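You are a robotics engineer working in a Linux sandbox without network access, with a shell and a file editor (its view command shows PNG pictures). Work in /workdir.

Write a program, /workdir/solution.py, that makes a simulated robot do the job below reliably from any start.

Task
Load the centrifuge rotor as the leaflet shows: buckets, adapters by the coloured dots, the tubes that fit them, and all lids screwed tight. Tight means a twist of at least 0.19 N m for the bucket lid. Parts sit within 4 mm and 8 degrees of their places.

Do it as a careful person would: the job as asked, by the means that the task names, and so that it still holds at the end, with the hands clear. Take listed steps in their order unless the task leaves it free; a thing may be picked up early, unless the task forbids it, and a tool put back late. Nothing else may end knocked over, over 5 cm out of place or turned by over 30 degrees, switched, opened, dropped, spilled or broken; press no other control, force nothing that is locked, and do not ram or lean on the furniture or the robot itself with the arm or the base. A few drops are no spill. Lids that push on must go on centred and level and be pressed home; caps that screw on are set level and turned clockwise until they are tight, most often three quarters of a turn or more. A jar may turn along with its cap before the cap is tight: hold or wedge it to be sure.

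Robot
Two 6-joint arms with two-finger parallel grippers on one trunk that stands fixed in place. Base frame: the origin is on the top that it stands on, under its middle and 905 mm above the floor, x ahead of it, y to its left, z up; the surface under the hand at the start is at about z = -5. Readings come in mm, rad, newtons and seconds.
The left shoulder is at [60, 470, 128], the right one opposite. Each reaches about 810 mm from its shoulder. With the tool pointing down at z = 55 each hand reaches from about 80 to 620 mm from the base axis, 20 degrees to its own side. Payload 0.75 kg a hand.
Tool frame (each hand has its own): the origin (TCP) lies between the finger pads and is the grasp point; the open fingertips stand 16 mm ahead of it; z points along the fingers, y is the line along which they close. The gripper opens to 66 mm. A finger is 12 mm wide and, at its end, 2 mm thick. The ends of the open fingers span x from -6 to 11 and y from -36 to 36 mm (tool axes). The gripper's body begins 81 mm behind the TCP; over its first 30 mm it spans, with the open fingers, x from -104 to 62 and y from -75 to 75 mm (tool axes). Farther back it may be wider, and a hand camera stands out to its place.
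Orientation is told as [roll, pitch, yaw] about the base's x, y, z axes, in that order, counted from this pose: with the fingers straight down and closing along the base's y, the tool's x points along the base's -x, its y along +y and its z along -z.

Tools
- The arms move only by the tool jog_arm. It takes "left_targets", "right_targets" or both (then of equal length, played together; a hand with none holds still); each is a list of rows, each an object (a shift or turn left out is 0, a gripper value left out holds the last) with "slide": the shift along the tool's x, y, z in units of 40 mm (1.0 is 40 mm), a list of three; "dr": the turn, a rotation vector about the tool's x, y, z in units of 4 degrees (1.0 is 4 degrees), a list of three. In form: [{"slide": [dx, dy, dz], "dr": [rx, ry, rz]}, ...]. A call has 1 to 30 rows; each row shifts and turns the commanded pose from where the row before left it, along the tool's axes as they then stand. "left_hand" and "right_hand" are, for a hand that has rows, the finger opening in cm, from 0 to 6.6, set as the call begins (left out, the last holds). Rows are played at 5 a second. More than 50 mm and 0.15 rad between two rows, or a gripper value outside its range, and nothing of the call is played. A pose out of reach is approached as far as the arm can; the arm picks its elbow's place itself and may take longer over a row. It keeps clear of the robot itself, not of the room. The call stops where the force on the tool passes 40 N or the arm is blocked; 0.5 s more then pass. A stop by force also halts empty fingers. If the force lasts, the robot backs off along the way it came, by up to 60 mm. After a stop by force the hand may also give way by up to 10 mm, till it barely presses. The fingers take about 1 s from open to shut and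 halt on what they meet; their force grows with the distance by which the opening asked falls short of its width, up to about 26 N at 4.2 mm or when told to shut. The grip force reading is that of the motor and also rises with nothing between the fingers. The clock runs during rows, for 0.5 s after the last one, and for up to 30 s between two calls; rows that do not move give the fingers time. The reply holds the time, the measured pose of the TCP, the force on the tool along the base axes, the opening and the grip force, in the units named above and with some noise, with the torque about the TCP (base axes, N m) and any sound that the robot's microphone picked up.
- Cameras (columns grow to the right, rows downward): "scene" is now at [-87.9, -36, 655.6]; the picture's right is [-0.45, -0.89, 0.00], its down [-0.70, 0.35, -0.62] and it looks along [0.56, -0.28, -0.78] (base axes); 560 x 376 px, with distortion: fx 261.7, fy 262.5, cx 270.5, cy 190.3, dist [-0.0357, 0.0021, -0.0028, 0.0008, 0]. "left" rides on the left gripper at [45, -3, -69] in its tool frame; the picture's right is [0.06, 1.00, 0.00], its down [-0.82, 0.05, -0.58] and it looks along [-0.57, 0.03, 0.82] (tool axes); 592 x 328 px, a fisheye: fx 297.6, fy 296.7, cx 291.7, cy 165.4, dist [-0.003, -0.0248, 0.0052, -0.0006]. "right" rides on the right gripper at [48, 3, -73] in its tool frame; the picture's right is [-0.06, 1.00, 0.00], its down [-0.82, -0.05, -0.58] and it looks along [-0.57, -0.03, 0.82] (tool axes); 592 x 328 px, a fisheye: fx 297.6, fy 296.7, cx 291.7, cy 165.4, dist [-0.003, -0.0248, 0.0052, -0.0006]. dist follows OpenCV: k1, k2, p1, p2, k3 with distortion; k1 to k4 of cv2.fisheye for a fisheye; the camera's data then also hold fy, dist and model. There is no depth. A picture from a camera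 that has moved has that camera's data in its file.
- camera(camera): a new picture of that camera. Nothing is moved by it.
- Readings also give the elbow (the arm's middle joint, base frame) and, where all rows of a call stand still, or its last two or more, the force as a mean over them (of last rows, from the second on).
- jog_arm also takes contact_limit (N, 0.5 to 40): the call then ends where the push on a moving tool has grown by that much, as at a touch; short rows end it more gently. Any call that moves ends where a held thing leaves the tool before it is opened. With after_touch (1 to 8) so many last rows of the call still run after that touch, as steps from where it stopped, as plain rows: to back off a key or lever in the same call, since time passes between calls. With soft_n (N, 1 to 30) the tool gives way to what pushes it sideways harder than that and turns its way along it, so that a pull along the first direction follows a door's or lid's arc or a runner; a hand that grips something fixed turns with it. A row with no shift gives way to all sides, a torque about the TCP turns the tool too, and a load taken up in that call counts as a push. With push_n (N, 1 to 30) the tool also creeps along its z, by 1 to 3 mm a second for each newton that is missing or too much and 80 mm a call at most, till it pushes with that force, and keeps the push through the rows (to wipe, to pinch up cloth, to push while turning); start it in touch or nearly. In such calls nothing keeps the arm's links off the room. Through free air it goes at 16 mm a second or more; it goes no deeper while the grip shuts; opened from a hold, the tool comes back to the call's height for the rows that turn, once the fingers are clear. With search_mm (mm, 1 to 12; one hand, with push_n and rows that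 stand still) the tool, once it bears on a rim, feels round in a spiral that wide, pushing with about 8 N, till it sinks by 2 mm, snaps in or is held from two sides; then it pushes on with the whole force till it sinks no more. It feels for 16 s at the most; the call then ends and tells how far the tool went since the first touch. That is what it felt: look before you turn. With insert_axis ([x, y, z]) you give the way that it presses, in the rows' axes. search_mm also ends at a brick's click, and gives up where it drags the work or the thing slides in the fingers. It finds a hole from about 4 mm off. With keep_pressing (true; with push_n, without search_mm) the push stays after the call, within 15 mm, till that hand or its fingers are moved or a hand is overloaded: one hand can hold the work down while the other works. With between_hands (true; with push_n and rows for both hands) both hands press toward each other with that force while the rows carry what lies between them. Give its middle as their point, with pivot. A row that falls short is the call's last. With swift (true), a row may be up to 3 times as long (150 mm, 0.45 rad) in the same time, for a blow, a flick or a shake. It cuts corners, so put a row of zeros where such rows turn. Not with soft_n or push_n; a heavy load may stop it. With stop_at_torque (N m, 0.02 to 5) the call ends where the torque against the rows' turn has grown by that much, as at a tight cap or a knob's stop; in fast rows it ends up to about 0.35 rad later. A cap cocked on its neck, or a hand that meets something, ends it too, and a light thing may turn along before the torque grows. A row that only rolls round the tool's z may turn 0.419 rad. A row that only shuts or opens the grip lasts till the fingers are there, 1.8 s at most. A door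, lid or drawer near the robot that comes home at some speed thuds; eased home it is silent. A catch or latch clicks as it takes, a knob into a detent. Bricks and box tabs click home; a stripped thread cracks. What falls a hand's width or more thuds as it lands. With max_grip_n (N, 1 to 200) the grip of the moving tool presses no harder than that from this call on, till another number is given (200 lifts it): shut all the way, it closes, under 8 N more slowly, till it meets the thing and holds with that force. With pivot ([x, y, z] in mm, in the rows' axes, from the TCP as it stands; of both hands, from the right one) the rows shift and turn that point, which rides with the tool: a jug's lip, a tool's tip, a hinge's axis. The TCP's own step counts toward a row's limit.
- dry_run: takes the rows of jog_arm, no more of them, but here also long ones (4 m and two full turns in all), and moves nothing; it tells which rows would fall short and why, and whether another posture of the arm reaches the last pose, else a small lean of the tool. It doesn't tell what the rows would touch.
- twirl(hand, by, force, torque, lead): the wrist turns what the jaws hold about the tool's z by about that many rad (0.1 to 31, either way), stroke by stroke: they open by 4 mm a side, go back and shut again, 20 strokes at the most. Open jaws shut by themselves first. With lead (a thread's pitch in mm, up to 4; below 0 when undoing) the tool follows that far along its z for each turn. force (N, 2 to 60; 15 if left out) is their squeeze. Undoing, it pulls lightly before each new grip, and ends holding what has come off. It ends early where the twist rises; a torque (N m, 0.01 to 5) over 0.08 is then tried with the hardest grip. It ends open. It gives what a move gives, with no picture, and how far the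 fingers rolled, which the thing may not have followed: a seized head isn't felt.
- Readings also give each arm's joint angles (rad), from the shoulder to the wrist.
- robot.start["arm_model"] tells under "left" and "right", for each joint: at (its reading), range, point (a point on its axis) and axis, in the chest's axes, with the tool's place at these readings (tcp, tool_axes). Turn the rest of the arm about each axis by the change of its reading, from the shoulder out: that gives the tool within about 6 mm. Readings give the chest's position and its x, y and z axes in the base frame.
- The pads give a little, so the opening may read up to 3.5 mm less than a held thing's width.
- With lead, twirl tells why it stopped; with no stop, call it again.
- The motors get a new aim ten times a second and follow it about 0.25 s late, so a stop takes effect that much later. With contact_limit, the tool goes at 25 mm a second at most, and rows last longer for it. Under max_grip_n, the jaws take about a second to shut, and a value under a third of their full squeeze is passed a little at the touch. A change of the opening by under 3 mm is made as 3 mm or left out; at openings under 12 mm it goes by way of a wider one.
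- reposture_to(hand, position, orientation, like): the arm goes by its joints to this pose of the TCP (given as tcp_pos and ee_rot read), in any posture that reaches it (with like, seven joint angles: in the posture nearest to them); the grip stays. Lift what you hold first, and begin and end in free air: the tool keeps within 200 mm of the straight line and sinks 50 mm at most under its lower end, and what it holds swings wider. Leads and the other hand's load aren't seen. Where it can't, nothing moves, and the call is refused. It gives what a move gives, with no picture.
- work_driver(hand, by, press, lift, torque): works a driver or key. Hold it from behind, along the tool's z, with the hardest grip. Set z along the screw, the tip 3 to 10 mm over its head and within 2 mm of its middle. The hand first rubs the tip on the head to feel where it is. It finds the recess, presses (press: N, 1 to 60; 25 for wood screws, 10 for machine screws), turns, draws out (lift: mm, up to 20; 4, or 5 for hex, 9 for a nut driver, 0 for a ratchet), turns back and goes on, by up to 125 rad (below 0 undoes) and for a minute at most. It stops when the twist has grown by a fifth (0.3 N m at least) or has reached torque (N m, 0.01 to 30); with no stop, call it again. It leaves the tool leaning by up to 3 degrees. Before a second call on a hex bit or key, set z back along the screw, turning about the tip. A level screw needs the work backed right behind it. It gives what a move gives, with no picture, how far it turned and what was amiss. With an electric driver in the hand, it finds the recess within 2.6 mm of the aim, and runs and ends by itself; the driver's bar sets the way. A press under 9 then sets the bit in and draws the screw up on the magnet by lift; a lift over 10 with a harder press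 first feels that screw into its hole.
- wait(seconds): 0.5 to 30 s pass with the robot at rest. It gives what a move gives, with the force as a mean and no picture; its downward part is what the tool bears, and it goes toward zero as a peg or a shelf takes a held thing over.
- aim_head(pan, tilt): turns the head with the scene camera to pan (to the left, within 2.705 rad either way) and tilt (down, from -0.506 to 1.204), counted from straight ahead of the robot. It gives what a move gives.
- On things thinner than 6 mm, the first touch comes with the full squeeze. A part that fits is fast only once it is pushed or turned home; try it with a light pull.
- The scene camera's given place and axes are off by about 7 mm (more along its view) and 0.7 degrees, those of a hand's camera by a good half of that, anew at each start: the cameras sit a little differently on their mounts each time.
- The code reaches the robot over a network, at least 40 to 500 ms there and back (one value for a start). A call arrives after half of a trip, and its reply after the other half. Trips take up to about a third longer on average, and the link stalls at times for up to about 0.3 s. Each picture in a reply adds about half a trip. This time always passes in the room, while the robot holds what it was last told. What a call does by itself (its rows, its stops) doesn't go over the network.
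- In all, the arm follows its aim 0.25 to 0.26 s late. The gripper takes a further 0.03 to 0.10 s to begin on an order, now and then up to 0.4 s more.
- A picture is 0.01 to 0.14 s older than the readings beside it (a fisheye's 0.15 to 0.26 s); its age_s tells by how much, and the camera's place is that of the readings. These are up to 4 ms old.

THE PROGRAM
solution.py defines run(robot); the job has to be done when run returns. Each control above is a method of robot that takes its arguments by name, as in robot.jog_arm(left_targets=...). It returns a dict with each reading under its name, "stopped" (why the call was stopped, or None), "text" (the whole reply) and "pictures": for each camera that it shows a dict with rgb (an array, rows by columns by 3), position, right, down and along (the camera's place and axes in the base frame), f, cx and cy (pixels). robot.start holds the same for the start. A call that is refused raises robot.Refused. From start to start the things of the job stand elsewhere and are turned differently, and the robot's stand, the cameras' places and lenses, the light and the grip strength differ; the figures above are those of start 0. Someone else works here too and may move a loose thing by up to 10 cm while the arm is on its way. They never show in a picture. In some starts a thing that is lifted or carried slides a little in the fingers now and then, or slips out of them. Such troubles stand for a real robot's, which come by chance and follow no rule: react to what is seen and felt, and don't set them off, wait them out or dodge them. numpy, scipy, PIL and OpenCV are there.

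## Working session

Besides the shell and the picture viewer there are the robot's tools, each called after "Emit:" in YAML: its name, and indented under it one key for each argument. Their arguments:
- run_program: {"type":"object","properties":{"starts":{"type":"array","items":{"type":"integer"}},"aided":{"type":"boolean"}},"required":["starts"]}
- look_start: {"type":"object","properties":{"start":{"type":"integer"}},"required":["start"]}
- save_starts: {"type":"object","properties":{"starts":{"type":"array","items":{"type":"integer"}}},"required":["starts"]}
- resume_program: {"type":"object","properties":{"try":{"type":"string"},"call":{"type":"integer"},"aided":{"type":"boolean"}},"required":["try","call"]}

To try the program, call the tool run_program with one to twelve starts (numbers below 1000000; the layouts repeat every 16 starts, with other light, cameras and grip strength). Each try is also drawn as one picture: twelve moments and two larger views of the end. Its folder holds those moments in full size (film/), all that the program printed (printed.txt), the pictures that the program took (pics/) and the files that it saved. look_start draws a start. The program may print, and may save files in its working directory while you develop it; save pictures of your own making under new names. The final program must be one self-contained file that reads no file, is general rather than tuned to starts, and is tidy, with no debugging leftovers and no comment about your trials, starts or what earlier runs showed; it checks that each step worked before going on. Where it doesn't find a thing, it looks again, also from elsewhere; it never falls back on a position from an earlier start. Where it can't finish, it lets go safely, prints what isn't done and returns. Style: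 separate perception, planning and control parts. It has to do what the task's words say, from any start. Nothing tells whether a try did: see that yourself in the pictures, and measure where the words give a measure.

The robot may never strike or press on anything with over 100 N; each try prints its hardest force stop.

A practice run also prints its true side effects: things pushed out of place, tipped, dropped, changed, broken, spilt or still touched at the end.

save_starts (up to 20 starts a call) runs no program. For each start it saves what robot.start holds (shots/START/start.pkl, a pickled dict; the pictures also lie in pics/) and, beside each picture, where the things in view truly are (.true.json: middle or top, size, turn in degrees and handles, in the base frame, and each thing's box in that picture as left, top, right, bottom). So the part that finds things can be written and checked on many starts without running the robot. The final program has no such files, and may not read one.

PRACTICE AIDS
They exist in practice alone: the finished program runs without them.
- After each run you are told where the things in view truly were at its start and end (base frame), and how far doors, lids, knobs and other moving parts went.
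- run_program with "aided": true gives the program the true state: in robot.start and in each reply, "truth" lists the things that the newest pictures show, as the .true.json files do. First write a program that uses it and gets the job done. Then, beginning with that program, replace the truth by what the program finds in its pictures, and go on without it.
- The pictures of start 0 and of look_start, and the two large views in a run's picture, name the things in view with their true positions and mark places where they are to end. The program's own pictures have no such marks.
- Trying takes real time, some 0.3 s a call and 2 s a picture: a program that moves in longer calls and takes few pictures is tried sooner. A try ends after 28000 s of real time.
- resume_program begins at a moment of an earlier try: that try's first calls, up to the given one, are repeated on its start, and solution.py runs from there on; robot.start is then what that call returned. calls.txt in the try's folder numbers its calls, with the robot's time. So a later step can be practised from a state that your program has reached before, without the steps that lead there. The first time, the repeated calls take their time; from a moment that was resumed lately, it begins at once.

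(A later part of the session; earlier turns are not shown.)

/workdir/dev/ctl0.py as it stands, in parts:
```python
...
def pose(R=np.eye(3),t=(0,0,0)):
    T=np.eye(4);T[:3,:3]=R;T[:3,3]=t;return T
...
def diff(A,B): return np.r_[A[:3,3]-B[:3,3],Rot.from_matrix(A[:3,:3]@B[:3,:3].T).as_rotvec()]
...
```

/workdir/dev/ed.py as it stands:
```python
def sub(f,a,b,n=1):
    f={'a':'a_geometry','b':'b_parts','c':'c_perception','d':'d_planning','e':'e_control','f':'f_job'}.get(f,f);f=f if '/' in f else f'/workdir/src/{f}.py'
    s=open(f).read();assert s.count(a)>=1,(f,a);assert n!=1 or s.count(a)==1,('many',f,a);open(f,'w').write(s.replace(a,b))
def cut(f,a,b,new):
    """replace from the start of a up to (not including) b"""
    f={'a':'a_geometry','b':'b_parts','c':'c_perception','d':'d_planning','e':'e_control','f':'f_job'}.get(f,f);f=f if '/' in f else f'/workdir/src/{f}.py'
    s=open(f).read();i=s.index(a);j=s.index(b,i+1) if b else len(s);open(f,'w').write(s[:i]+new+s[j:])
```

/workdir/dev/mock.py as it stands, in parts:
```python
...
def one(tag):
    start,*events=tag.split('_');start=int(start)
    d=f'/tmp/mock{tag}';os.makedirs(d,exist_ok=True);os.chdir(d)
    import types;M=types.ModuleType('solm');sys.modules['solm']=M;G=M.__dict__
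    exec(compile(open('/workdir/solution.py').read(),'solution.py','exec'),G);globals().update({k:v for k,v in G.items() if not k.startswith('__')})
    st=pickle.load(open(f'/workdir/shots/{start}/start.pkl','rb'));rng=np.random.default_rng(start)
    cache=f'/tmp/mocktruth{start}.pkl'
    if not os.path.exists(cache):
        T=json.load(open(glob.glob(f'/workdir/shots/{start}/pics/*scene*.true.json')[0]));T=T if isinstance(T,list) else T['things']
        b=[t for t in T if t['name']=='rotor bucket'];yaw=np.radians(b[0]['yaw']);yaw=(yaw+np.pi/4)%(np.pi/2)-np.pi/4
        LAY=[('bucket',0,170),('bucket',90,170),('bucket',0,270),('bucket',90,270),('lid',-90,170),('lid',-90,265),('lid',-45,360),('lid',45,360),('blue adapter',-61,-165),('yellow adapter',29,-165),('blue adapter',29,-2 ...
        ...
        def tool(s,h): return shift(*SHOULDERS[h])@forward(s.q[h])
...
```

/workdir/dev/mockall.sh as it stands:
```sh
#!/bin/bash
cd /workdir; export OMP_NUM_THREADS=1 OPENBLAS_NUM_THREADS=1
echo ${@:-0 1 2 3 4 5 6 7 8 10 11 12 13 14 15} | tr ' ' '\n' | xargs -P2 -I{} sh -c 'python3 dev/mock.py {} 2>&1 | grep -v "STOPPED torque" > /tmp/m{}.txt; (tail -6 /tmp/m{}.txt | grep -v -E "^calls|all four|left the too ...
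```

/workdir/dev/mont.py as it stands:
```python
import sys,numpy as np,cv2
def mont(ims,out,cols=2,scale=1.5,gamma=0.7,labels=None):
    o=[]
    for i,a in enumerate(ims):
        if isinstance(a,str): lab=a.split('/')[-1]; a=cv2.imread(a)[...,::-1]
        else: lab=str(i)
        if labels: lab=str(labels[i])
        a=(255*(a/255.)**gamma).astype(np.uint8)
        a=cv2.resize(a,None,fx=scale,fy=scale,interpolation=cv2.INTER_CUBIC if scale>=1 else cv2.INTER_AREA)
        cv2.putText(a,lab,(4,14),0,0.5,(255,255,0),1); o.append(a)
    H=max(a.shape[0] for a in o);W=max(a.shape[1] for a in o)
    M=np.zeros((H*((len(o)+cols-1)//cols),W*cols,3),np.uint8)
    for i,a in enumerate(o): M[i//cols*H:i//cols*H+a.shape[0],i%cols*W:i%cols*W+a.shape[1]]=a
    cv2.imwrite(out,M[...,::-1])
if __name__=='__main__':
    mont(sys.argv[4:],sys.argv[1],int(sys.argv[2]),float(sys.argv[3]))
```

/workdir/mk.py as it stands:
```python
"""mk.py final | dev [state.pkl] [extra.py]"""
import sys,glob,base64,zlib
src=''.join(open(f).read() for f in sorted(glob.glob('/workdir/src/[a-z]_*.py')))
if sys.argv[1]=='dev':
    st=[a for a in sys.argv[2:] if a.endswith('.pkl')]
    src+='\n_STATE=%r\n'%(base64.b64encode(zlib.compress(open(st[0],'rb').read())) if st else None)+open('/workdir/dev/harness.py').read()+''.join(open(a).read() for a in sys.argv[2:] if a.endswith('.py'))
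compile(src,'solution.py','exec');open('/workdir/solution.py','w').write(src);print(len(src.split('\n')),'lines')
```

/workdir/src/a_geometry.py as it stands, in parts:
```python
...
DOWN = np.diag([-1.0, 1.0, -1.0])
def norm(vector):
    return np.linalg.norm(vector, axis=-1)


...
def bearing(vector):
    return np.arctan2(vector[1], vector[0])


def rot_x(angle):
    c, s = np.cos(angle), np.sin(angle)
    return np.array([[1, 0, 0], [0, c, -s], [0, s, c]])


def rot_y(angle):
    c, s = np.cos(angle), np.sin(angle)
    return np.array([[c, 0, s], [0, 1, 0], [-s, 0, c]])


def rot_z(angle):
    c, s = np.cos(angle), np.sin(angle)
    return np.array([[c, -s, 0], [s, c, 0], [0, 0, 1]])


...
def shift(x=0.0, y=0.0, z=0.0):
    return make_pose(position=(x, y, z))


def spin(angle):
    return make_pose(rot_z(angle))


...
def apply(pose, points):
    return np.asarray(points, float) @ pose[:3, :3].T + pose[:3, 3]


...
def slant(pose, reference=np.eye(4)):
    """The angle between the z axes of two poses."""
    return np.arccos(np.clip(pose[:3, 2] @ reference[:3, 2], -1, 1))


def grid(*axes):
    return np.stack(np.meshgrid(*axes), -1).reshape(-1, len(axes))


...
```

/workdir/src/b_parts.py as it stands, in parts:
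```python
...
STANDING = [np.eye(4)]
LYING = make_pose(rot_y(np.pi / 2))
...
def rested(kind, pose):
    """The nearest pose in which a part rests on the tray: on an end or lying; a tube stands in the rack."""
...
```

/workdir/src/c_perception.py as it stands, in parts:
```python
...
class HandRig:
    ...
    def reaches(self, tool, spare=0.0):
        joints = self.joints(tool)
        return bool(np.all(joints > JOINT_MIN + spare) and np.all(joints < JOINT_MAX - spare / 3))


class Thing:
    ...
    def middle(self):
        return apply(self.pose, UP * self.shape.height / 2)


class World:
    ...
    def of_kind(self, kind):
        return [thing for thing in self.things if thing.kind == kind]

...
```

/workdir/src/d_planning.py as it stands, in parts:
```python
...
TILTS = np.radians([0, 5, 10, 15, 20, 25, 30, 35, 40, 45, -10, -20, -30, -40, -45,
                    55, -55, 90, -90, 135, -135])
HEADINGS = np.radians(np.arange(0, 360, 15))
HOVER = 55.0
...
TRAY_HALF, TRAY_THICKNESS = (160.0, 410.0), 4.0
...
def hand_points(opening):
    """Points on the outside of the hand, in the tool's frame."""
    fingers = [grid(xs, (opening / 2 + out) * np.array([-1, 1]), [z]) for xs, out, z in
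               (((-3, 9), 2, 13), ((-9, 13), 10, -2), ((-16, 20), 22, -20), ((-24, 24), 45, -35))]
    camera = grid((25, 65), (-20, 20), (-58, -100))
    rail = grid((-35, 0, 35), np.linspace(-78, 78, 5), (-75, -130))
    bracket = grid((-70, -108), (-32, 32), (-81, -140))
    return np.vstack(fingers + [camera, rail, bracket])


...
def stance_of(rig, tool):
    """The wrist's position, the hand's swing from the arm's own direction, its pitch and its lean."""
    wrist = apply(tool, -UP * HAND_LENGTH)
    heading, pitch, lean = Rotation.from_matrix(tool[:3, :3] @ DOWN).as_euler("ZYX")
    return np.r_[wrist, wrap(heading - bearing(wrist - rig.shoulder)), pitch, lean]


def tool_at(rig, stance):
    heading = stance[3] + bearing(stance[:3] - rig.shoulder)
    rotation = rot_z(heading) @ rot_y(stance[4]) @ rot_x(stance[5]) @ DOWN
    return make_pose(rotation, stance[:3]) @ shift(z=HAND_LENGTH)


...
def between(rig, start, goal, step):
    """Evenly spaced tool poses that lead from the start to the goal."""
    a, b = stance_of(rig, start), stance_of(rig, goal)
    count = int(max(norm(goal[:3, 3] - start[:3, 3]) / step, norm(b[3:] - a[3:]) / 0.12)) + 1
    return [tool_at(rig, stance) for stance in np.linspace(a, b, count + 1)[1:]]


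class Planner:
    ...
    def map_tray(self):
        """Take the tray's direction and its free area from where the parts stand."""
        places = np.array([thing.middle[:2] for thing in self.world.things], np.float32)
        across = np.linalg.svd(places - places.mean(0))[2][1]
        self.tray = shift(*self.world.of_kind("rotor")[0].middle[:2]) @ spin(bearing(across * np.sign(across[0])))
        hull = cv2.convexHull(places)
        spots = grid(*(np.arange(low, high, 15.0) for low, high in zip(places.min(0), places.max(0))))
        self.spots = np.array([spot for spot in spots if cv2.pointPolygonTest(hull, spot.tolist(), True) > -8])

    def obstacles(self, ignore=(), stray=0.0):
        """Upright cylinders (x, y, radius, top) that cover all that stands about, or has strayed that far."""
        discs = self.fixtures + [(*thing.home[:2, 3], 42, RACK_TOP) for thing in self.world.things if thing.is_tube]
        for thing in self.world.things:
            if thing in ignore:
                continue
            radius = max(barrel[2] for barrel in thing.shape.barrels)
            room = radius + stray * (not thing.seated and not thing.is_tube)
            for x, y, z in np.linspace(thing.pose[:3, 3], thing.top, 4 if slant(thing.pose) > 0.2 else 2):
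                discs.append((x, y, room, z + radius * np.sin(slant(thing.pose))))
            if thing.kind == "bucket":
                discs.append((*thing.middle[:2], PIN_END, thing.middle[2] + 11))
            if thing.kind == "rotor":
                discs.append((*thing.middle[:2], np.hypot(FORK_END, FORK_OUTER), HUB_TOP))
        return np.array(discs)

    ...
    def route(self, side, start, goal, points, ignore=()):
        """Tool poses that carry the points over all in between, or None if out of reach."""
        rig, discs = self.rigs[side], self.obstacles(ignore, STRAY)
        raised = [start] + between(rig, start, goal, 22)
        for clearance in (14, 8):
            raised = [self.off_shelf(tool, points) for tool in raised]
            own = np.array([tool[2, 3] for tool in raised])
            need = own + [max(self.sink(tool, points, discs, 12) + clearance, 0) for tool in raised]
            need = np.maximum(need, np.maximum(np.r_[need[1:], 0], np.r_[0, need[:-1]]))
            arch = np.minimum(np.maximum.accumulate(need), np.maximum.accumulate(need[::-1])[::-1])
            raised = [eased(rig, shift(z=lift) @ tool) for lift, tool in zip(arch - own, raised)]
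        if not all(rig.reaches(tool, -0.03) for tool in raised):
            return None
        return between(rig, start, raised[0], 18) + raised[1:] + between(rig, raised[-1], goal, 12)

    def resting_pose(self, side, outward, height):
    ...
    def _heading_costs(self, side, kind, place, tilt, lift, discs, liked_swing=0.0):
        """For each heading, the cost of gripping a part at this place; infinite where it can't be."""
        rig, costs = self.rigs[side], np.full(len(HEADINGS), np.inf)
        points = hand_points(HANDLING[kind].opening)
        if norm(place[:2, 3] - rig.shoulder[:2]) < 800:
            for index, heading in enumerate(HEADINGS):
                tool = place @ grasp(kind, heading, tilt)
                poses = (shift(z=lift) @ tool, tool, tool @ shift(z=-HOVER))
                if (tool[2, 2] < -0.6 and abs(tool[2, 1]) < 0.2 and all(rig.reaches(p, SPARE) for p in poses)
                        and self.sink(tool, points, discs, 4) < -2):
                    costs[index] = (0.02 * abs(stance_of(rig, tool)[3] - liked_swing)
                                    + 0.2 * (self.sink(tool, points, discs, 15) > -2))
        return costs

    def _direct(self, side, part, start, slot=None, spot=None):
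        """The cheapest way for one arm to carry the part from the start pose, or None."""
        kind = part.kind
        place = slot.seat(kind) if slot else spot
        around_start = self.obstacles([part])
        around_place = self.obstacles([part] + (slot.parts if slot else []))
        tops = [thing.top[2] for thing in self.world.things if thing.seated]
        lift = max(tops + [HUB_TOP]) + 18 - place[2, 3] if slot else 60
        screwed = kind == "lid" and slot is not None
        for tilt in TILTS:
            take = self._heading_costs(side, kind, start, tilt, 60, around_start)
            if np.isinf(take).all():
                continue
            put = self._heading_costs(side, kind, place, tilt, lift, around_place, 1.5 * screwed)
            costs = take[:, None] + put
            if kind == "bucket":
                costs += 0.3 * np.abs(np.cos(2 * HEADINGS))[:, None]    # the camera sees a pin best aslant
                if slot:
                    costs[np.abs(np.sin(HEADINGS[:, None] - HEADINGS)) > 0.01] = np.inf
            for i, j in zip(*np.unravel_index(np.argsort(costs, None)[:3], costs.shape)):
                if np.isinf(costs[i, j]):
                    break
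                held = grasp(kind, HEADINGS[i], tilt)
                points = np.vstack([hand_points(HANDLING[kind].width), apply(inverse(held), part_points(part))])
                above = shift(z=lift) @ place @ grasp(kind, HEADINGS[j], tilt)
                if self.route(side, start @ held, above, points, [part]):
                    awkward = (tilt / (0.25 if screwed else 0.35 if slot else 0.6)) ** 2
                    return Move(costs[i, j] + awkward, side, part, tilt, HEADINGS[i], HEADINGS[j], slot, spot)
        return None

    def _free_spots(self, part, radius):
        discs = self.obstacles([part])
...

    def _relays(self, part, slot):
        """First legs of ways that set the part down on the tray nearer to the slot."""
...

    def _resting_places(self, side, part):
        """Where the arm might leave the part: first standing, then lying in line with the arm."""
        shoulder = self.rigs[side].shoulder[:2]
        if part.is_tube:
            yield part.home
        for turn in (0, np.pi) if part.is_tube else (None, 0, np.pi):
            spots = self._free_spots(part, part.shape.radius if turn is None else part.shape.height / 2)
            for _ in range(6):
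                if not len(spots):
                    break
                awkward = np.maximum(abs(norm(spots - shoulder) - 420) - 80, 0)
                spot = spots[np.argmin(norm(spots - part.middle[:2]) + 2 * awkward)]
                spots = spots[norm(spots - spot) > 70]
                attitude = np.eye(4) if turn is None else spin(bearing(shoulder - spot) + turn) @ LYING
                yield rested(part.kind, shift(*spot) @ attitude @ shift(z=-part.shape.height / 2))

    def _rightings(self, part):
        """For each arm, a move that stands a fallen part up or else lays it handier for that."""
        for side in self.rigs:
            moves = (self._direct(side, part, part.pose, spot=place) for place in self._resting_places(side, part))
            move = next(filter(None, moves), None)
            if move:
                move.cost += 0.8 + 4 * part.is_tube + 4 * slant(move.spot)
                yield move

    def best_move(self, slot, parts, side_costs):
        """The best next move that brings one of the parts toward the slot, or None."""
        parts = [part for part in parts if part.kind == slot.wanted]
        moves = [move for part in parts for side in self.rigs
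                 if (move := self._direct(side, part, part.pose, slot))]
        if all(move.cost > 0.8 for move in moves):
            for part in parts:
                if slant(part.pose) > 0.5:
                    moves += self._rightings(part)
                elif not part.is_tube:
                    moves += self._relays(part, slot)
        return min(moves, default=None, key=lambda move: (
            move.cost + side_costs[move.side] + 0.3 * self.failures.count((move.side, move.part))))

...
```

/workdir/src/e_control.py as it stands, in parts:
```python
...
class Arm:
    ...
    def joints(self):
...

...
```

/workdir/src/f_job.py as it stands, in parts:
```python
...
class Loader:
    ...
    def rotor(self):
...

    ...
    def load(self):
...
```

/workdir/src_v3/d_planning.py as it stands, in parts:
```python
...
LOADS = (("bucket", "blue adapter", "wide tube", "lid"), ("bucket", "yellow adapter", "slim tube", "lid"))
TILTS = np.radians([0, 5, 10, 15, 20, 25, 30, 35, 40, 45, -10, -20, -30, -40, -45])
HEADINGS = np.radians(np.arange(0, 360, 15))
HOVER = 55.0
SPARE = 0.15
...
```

```bash
cd /workdir && find /tmp/mock*/state -size 0 -delete; sed -i "s|d=f'/tmp/mock{tag}';os.makedirs|d=f'/tmp/mock{tag}';os.system('rm -rf '+d);os.makedirs|" dev/mock.py; time python3 dev/t_right.py 100 | cut -c1-900 | sed 's/, /,/g'
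```

```text
18 of 100
0 lid l uv [ 43. 318.] d 485: l-90>lie l-90>lie l-90>lie l-90>lie l-90>lie LOOP
3 wide tube l uv [  15. -238.] d 329: r-90>lie r-90>lie r-90>lie r-90>lie r-90>lie LOOP
6 lid l uv [-56. 157.] d 338: l-135>lie l-90>lie l-90>lie l-90>lie l-90>lie LOOP
0 lid l uv [ 34. 143.] d 459: FAIL takes [] free [('r',90),('r',-90)] gap 7
3 lid l uv [ 59. 295.] d 525: r-90>lie r-90>lie r-90>lie r-90>lie r-90>lie LOOP
5 slim tube l uv [ -25. -188.] d 343: FAIL takes [] free [('r',-40),('r',-45),('r',55),('r',-55),('r',90),('r',-90),('r',135)] gap 47
6 lid l uv [-51. 157.] d 342: FAIL takes [] free [('l',45),('l',55),('l',90)] gap 25
3 slim tube l uv [  67. -129.] d 353: FAIL takes [] free [] gap 25
0 lid l uv [-21. 223.] d 491: r-90>lie r-90>lie r-90>lie r-90>lie r-90>lie LOOP
5 bucket l uv [ 48. 168.] d 466: FAIL takes [] free [('l',45),('l',-40),('l',-45),('l',55),('l',-55),('l',90),('l',-90),('r',45),('r',-40),('r',-45)] gap 43
0 slim tube l uv [ -75. -245.] d 201: FAIL takes [('r',135)] free [('r',-40),('r',-45),('r',55),('r',-55),('r',90),('r',-90),('r',135)] gap 9
3 lid u uv [-63. 115.] d 310: FAIL takes [('l',-135),('r',135),('r',-135)] free [('l',-135),('r',135),('r',-135)] gap 3
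3 yellow adapter l uv [  71. -138.] d 357: FAIL takes [] free [('r',90),('r',-90),('r',135),('r',-135)] gap 38
5 lid u uv [-120.  336.] d 232: l-135>lie l-90>lie l-90>lie l-90>lie l-90>lie LOOP
6 bucket l uv [-23. 258.] d 310: FAIL takes [] free [('l',45),('l',-40),('l',-45),('l',55),('l',-55),('l',90),('l',-90),('l',135),('l',-135)] gap 3
0 wide tube l uv [  45. -219.] d 316: FAIL takes [] free [('r',45),('r',-40),('r',-45),('r',55),('r',-55),('r',90),('r',-90)] gap 25
3 wide tube l uv [   5. -222.] d 314: FAIL takes [] free [('r',45),('r',55),('r',90),('r',-90),('r',135),('r',-135)] gap 17
5 lid l uv [ 16. 197.] d 424: l-90>lie l-90>lie l-90>lie l-90>lie l-90>lie LOOP
6 bucket l uv [-18. 271.] d 310: FAIL takes [] free [('l',-90),('l',-135)] gap 3
0 lid l uv [-11. 187.] d 466: r-90>lie r-90>lie r-90>lie r-90>lie r-90>lie LOOP
3 lid l uv [-100.   90.] d 266: FAIL takes [] free [('r',90),('r',-90),('r',-135)] gap 6
5 bucket l uv [  6. 137.] d 469: FAIL takes [('l',135)] free [('l',45),('l',-40),('l',-45),('l',55),('l',-55),('l',90),('l',-90),('l',135),('r',45),('r',-40),('r',-45),('r',55),('r',-55)] gap 3
6 wide tube l uv [  -3. -155.] d 423: FAIL takes [('r',135),('r',-135)] free [('r',90),('r',-90),('r',135),('r',-135)] gap 9
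0 lid l uv [ 66. 223.] d 541: r-90>lie r-90>lie r-90>lie r-90>lie r-90>lie LOOP
3 lid l uv [-20. 177.] d 384: r-90>lie r-90>lie r-90>lie r-90>lie r-90>lie LOOP
5 bucket l uv [104. 179.] d 495: FAIL takes [] free [] gap 15
6 bucket l uv [ 29. 186.] d 390: FAIL takes [] free [('l',-45),('l',-55),('l',90),('l',-90),('l',135),('l',-135)] gap 25
0 wide tube l uv [ -72. -196.] d 199: r-90>lie r-90>lie r-90>lie r-90>lie r-90>lie LOOP
3 bucket l uv [ 43. 145.] d 410: l135>lie l135>lie l135>lie l135>lie l135>lie LOOP
5 blue adapter l uv [ -78. -143.] d 336: FAIL takes [('r',135),('r',-135)] free [('r',45),('r',-40),('r',-45),('r',55),('r',-55),('r',90),('r',-90),('r',135),('r',-135)] gap 4
6 wide tube l uv [  44. -203.] d 401: r-90>lie r-90>lie r-90>lie r-90>lie r-90>lie LOOP
0 slim tube l uv [  53. -180.] d 324: FAIL takes [] free [] gap 77
3 lid l uv [ 58. 246.] d 488: l-55>lie l-55>lie l-55>lie l-55>lie l-55>lie LOOP
5 bucket l uv [ 87. 102.] d 543: FAIL takes [] free [('l',90)] gap 2
6 slim tube l uv [  38. -264.] d 347: FAIL takes [] free [('r',-45),('r',-55),('r',90),('r',-90),('r',135)] gap 20
3 lid l uv [-36. 138.] d 345: r-135>lie r-135>lie r-135>lie r-135>lie r-135>lie LOOP
5 wide tube l uv [ 111. -253.] d 430: FAIL takes [('r',135)] free [('r',135),('r',-135)] gap 2
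6 bucket l uv [ 19. 149.] d 401: FAIL takes [('l',135),('l',-135)] free [('l',45),('l',-40),('l',-45),('l',55),('l',-55),('l',90),('l',-90),('l',135),('l',-135)] gap 8
0 bucket l uv [ 83. 176.] d 516: FAIL takes [] free [('l',135),('l',-135),('r',-90),('r',135),('r',-135)] gap 29
3 bucket l uv [ 92. 107.] d 431: FAIL takes [('r',90),('r',-90)] free [('r',90),('r',-90),('r',135),('r',-135)] gap 6
5 lid l uv [-52. 327.] d 280: l-90>lie l-90>lie l-90>lie l-90>lie l-90>lie LOOP
6 blue adapter l uv [ 103. -209.] d 431: r-90>lie r-90>lie r-90>lie r-90>lie r-90>lie LOOP
0 lid l uv [-70. 301.] d 455: FAIL takes [] free [('l',40),('l',45),('l',-40),('l',-45),('l',55),('l',-55),('l',90),('l',-90),('r',40),('r',45),('r',-40),('r',-45),('r',55),('r',-55),('r',90),('r',-90),('r',135),('r',-135)] gap 14
3 lid l uv [ 16. 197.] d 424: r90>lie r90>lie r90>lie r90>lie r90>lie LOOP
5 yellow adapter l uv [  -5. -150.] d 383: FAIL takes [] free [('r',55),('r',-55),('r',90),('r',-90),('r',135),('r',-135)] gap 29
6 lid l uv [-116.  293.] d 211: l-90>lie l-90>lie l-90>lie l-90>lie l-90>lie LOOP
0 yellow adapter u uv [  72. -201.] d 342: FAIL takes [('r',135),('r',-135)] free [('r',135),('r',-135)] gap 72
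3 bucket l uv [-115.   95.] d 260: FAIL takes [] free [('l',45),('l',-40),('l',-45),('r',45),('r',-40),('r',-45),('r',55),('r',-55),('r',90),('r',-90)] gap 10
5 wide tube l uv [  88. -208.] d 428: FAIL takes [] free [] gap 49
0 bucket u uv [  3. 190.] d 476: FAIL takes [('l',135),('l',-135),('r',135),('r',-135)] free [('l',135),('l',-135),('r',135),('r',-135)] gap 34
3 wide tube l uv [  -9. -204.] d 294: r-90>lie r-90>lie r-90>lie r-90>lie r-90>lie LOOP
5 slim tube l uv [ -41. -206.] d 319: r-90>lie r-90>lie r-90>lie r-90>lie r-90>lie LOOP
6 slim tube l uv [ -40. -217.] d 352: FAIL takes [] free [('l',-40),('l',-45),('l',55),('l',-55),('r',55),('r',90)] gap 23
0 slim tube l uv [  77. -241.] d 350: r-90>lie r-90>lie r-90>lie r-90>lie r-90>lie LOOP
3 bucket l uv [-14. 169.] d 383: FAIL takes [] free [('r',45),('r',-40),('r',-45),('r',-90)] gap 4
6 lid u uv [-94. 190.] d 287: l-135>lie l-90>lie l-90>lie l-90>lie l-90>lie LOOP
3 bucket l uv [ 70. 133.] d 425: FAIL takes [] free [('r',45),('r',-40),('r',-45),('r',55),('r',-55),('r',90),('r',-90)] gap 2
6 lid l uv [-116.  101.] d 341: FAIL takes [('l',135),('l',-135)] free [('l',40),('l',45),('l',-40),('l',-45),('l',55),('l',-55),('l',90),('l',-90),('l',135),('l',-135)] gap 13
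0 lid u uv [-73. 226.] d 470: FAIL takes [('l',135),('l',-135),('r',135),('r',-135)] free [('l',135),('l',-135),('r',135),('r',-135)] gap 110
3 lid l uv [-55. 155.] d 345: r-135>lie r-90>lie r-90>lie r-90>lie r-90>lie LOOP
5 bucket l uv [  1. 153.] d 452: FAIL takes [('l',135),('l',-135)] free [('l',45),('l',-40),('l',-45),('l',55),('l',-55),('l',90),('l',-90),('l',135),('l',-135),('r',45),('r',-40),('r',-45),('r',55),('r',-55)] gap 19
6 lid u uv [-32. 157.] d 355: l-135>lie l-90>lie l-90>lie l-90>lie l-90>lie LOOP
0 slim tube l uv [ -79. -221.] d 193: r-90>lie r-90>lie r-90>lie r-90>lie r-90>lie LOOP
3 bucket l uv [-17. 290.] d 474: FAIL takes [] free [('l',40),('l',45),('l',-40),('l',-45),('l',55),('l',-55),('l',90),('l',-90),('r',40),('r',45),('r',-40),('r',-45),('r',55),('r',-55),('r',90),('r',-90),('r',135),('r',-135)] gap 3
5 lid l uv [-118.  129.] d 425: r-90>lie l-90>lie l-90>lie l-90>lie l-90>lie LOOP
6 bucket u uv [-12. 168.] d 365: FAIL takes [('l',135),('l',-135)] free [('l',135),('l',-135)] gap 17
0 lid u uv [-84. 236.] d 474: FAIL takes [('l',135),('l',-135),('r',135),('r',-135)] free [('l',135),('l',-135),('r',135),('r',-135)] gap 122
3 bucket l uv [ 70. 132.] d 424: FAIL takes [] free [('r',45),('r',-40),('r',-45),('r',90),('r',-90)] gap 3
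6 lid u uv [-98. 130.] d 329: l-135>lie l-90>lie l-90>lie l-90>lie l-90>lie LOOP
3 lid l uv [-118.  114.] d 273: r-90>lie r-90>lie r-90>lie r-90>lie r-90>lie LOOP
5 lid u uv [ 64. 154.] d 487: FAIL takes [('l',135),('l',-135)] free [('l',135),('l',-135),('r',135),('r',-135)] gap 39
6 lid l uv [ 55. 290.] d 374: l-90>lie l-90>lie l-90>lie l-90>lie l-90>lie LOOP
0 slim tube l uv [  11. -199.] d 281: r-90>lie r-90>lie r-90>lie r-90>lie r-90>lie LOOP
3 lid l uv [-21. 137.] d 355: FAIL takes [] free [('r',40),('r',45),('r',-40),('r',-45),('r',55),('r',-55),('r',90),('r',-90),('r',135),('r',-135)] gap 9
6 lid l uv [-47. 156.] d 345: l-90>lie l-90>lie l-90>lie l-90>lie l-90>lie LOOP
0 slim tube l uv [  17. -268.] d 296: FAIL takes [] free [('r',90),('r',-90)] gap 15
3 lid l uv [ -5. 203.] d 413: r-90>lie r-90>lie r-90>lie r-90>lie r-90>lie LOOP
5 bucket l uv [ 71. 152.] d 493: FAIL takes [] free [('l',90)] gap 35
6 slim tube l uv [  26. -259.] d 344: FAIL takes [('l',135),('r',135)] free [('l',135),('r',-40),('r',-45),('r',-55),('r',90),('r',-90),('r',135)] gap 3
3 bucket l uv [-16. 175.] d 385: r-90>lie r-90>lie r-90>lie r-90>lie r-90>lie LOOP
5 yellow adapter l uv [  72. -133.] d 453: r90>lie r90>lie r90>lie r90>lie r90>lie LOOP
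6 slim tube l uv [ -35. -175.] d 393: r-90>lie r-90>lie r-90>lie r-90>lie r-90>lie LOOP
[('li l40>up',11),('li l45>up',3),('bu l45>up',1),('wi l45>slot',1),('sl l45>slot',1),('li l90>lie40>up',1)] 5.0
real	1m53.979s
user	3m42.692s
sys	0m0.895s
```

```bash
cd /workdir && python3 - <<'E'
exec(open('dev/ed.py').read())
cut('d','TILTS = ','HEADINGS =','''TILTS = np.radians([0, 5, 10, 15, 20, 25, 30, 35, 40, 45, -10, -20, -30, -40, -45])
SIDE_TILTS = np.radians(grid((1, -1), (45, 60, 30, 75, 90, 105, 120, 135, 150)).prod(1))
''')
sub('d','''    return np.vstack(fingers + [camera, rail, bracket])''','''    wrist = grid((-40, 40), (-40, 40), (-170, -240))
    return np.vstack(fingers + [camera, rail, bracket, wrist])''')
sub('d','heading, pitch, lean = Rotation.from_matrix(tool[:3, :3] @ DOWN).as_euler("ZYX")','heading, lean, pitch = Rotation.from_matrix(tool[:3, :3] @ DOWN).as_euler("ZXY")')
sub('d','rot_z(heading) @ rot_y(stance[4]) @ rot_x(stance[5]) @ DOWN','rot_z(heading) @ rot_x(stance[5]) @ rot_y(stance[4]) @ DOWN')
sub('d','''        if not all(rig.reaches(tool, -0.03) for tool in raised):
            return None
        return between(rig, start, raised[0], 18) + raised[1:] + between(rig, raised[-1], goal, 12)
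''','''        route = between(rig, start, raised[0], 18) + raised[1:] + between(rig, raised[-1], goal, 12)
        smooth = np.abs(np.diff([rig.joints(tool) for tool in route], axis=0)).max() < 0.7
        return route if smooth and all(rig.reaches(tool, -0.03) for tool in raised) else None
''')
cut('d','''        """Take the tray's direction''','    def obstacles','''        """Take the tray's direction from where the parts stand about the rotor."""
        places = np.array([thing.middle[:2] for thing in self.world.things])
        across = np.linalg.svd(places - places.mean(0))[2][1]
        self.tray = shift(*self.world.of_kind("rotor")[0].middle[:2]) @ spin(bearing(across * np.sign(across[0])))
        spots = grid(*(np.arange(50 - half, half - 50, 15) for half in TRAY_HALF), [0])
        self.spots = apply(self.tray, spots)[:, :2]

''')
sub('d','tool[2, 2] < -0.6 and','tool[2, 2] < 0.05 and')
sub('d','        for tilt in TILTS:\n            take','        for tilt in TILTS if slant(start) < 0.5 else SIDE_TILTS:\n            take')
sub('d','''awkward = (tilt / (0.25 if screwed else 0.35 if slot else 0.6)) ** 2''','''awkward = (tilt / (0.25 if screwed else 0.35 if slot or part.is_tube else 0.6)) ** 2''')
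cut('d','    def _resting_places','    def best_move','''    def _resting_places(self, side, part):
        """Where the arm might leave the part: first standing, then lying across the arm's direction."""
        shoulder, half = self.rigs[side].shoulder[:2], part.shape.height / 2
        if part.is_tube:
            yield part.home
        for lying in (True,) if part.is_tube else (False, True):
            spots = self._free_spots(part, half if lying else part.shape.radius)
            spots = spots[abs(norm(spots - shoulder) - 380) < 170]
            while len(spots):
                spot = spots[norm(spots - part.middle[:2]).argmin()]
                spots = spots[norm(spots - spot) > 75]
                across = [spin(bearing(shoulder - spot) + turn) @ LYING for turn in (np.pi / 2, -np.pi / 2)]
                for attitude in across if lying else STANDING:
                    yield rested(part.kind, shift(*spot) @ attitude @ shift(z=-half))

    def _righting(self, side, part, start, slot, steps):
        """The first of at most so many moves that get a fallen part upright, or None."""
        for place in self._resting_places(side, part):
            upright = slant(place) < 0.5
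            move = (upright or steps > 1) and self._direct(side, part, start, spot=place)
            if move and (upright or part.is_tube and self._direct(side, part, place, slot)
                         or self._righting(side, part, place, slot, steps - 1)):
                move.cost += 0.8 if upright else 25
                return move
        return None

''')
cut('d','''        moves = [move for part in parts for side in self.rigs
''','        return min(moves, default','''        fallen = [part for part in parts if slant(part.pose) > 0.5]
        moves = [move for part, side in product(parts, self.rigs)
                 if (part.is_tube or part not in fallen) and (move := self._direct(side, part, part.pose, slot))]
        if all(move.cost > 0.8 for move in moves):
            moves += [move for part in parts if not (part.is_tube or part in fallen)
                      for move in self._relays(part, slot)]
        if all(move.part in fallen for move in moves):
            moves += [move for part, side in product(fallen, self.rigs)
                      if (move := self._righting(side, part, part.pose, slot, 2))]
''')
sub('dev/t_right.py',"' FAIL takes %s free %s gap %.0f'%(ok,ok2,","' takes %s free %s gap %.0f'%(' '.join('%s%d'%x for x in ok),len(ok2),")
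E
python3 mk.py dev; dev/mockall.sh 0 3 5 6 | grep start; python3 - <<'E'
exec(open('/workdir/dev/lib.py').read())
for s in (0,3,5,6):
    L,_=pickle.load(open(sorted(glob.glob(f'/tmp/mock{s}/state/*'))[0],'rb'));print(np.degrees(bearing(L.planner.tray[:,0])-bearing(L.rotor.pose[:,0]))+45)
E
time python3 dev/t_right.py 100 | cut -c1-700 | sed 's/, /,/g'
```

```text
2081 lines
start 3 robot s 865 cpu 15 in rotor 16 turns [9.27, 9.25, 9.25, 9.27]
start 0 robot s 903 cpu 19 in rotor 16 turns [9.27, 9.27, 9.25, 9.27]
start 6 robot s 992 cpu 15 in rotor 16 turns [9.27, 9.25, 9.27, 9.27]
start 5 robot s 1058 cpu 39 in rotor 16 turns [9.26, 9.27, 9.27, 9.27]
-0.6700917375818278
-0.6700917375818278
-0.6700917375818349
-0.6700917375818278
71 of 100
5 lid l uv [-92. 134.] d 428: takes  free 5 gap 30
0 lid l uv [ 34. 143.] d 459: takes  free 0 gap 7
3 slim tube l uv [  67. -129.] d 353: takes  free 0 gap 25
5 bucket l uv [ 56. 123.] d 508: takes  free 4 gap 1
3 yellow adapter l uv [  71. -138.] d 357: takes  free 0 gap 38
6 bucket l uv [-23. 258.] d 310: takes  free 4 gap 3
6 bucket l uv [-18. 271.] d 310: takes  free 0 gap 3
3 lid l uv [-100.   90.] d 266: takes  free 0 gap 6
5 bucket l uv [ 69. 144.] d 498: takes  free 0 gap 27
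5 bucket l uv [-126.  -48.] d 391: takes  free 4 gap 1
5 blue adapter l uv [ -78. -143.] d 336: takes  free 3 gap 4
5 bucket l uv [-13. 164.] d 435: takes  free 0 gap 13
6 slim tube l uv [  38. -264.] d 347: takes  free 0 gap 20
0 bucket l uv [ 83. 176.] d 516: takes  free 0 gap 29
3 bucket l uv [ 92. 107.] d 431: takes  free 0 gap 6
6 yellow adapter l uv [  17. -150.] d 436: takes  free 0 gap 19
0 lid l uv [-70. 301.] d 455: takes  free 8 gap 14
5 blue adapter l uv [ -29. -174.] d 349: takes  free 3 gap 16
3 bucket l uv [-115.   95.] d 260: takes  free 8 gap 10
0 bucket u uv [  3. 190.] d 476: takes  free 0 gap 34
3 bucket l uv [ 70. 133.] d 425: takes  free 4 gap 2
5 bucket l uv [ 49. 153.] d 479: takes  free 8 gap 19
3 bucket l uv [-17. 290.] d 474: takes  free 6 gap 3
6 bucket u uv [-12. 168.] d 365: takes  free 0 gap 17
3 bucket l uv [ 70. 132.] d 424: takes  free 4 gap 3
3 lid l uv [-21. 137.] d 355: takes  free 4 gap 9
0 slim tube l uv [  17. -268.] d 296: takes  free 0 gap 15
5 bucket l uv [-120.  -98.] d 350: takes  free 0 gap 12
3 bucket l uv [-16. 175.] d 385: takes  free 0 gap 8
[('li l60>up',9),('li l45>up',9),('li u120>lie45>up',5),('li l90>lie45>up',4),('li l60>lie45>up',3),('sl l105>lie75>slot',3),('wi l75>slot',2),('li l105>lie60>up',2),('li u135>lie60>up',2),('li l75>lie45>up',2),('wi l105>lie90>slot',2),('bu l105>lie75>up',2),('wi l90>up',2),('sl l60>slot',2),('li l105>lie45>up',2),('bu l90>lie75>up',1),('wi l45>slot',1),('wi l105>lie75>slot',1),('sl l120>lie60>slot',1),('bu l105>lie60>up',1),('li l60>lie60>up',1),('li l135>lie60>up',1),('sl l105>lie90>slot',1),('li l75>lie60>up',1),('ye u120>lie60>up',1),('sl l105>lie90>up',1),('sl l90>up',1),('bu l105>lie45>up',1),('sl l45>slot',1),('li l120>lie60>up
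real	1m18.410s
user	2m33.018s
sys	0m0.490s
```

```bash
cd /workdir && wc -l src/*.py
```

```text
  147 src/a_geometry.py
  164 src/b_parts.py
  574 src/c_perception.py
  390 src/d_planning.py
  193 src/e_control.py
  522 src/f_job.py
 1990 total
```

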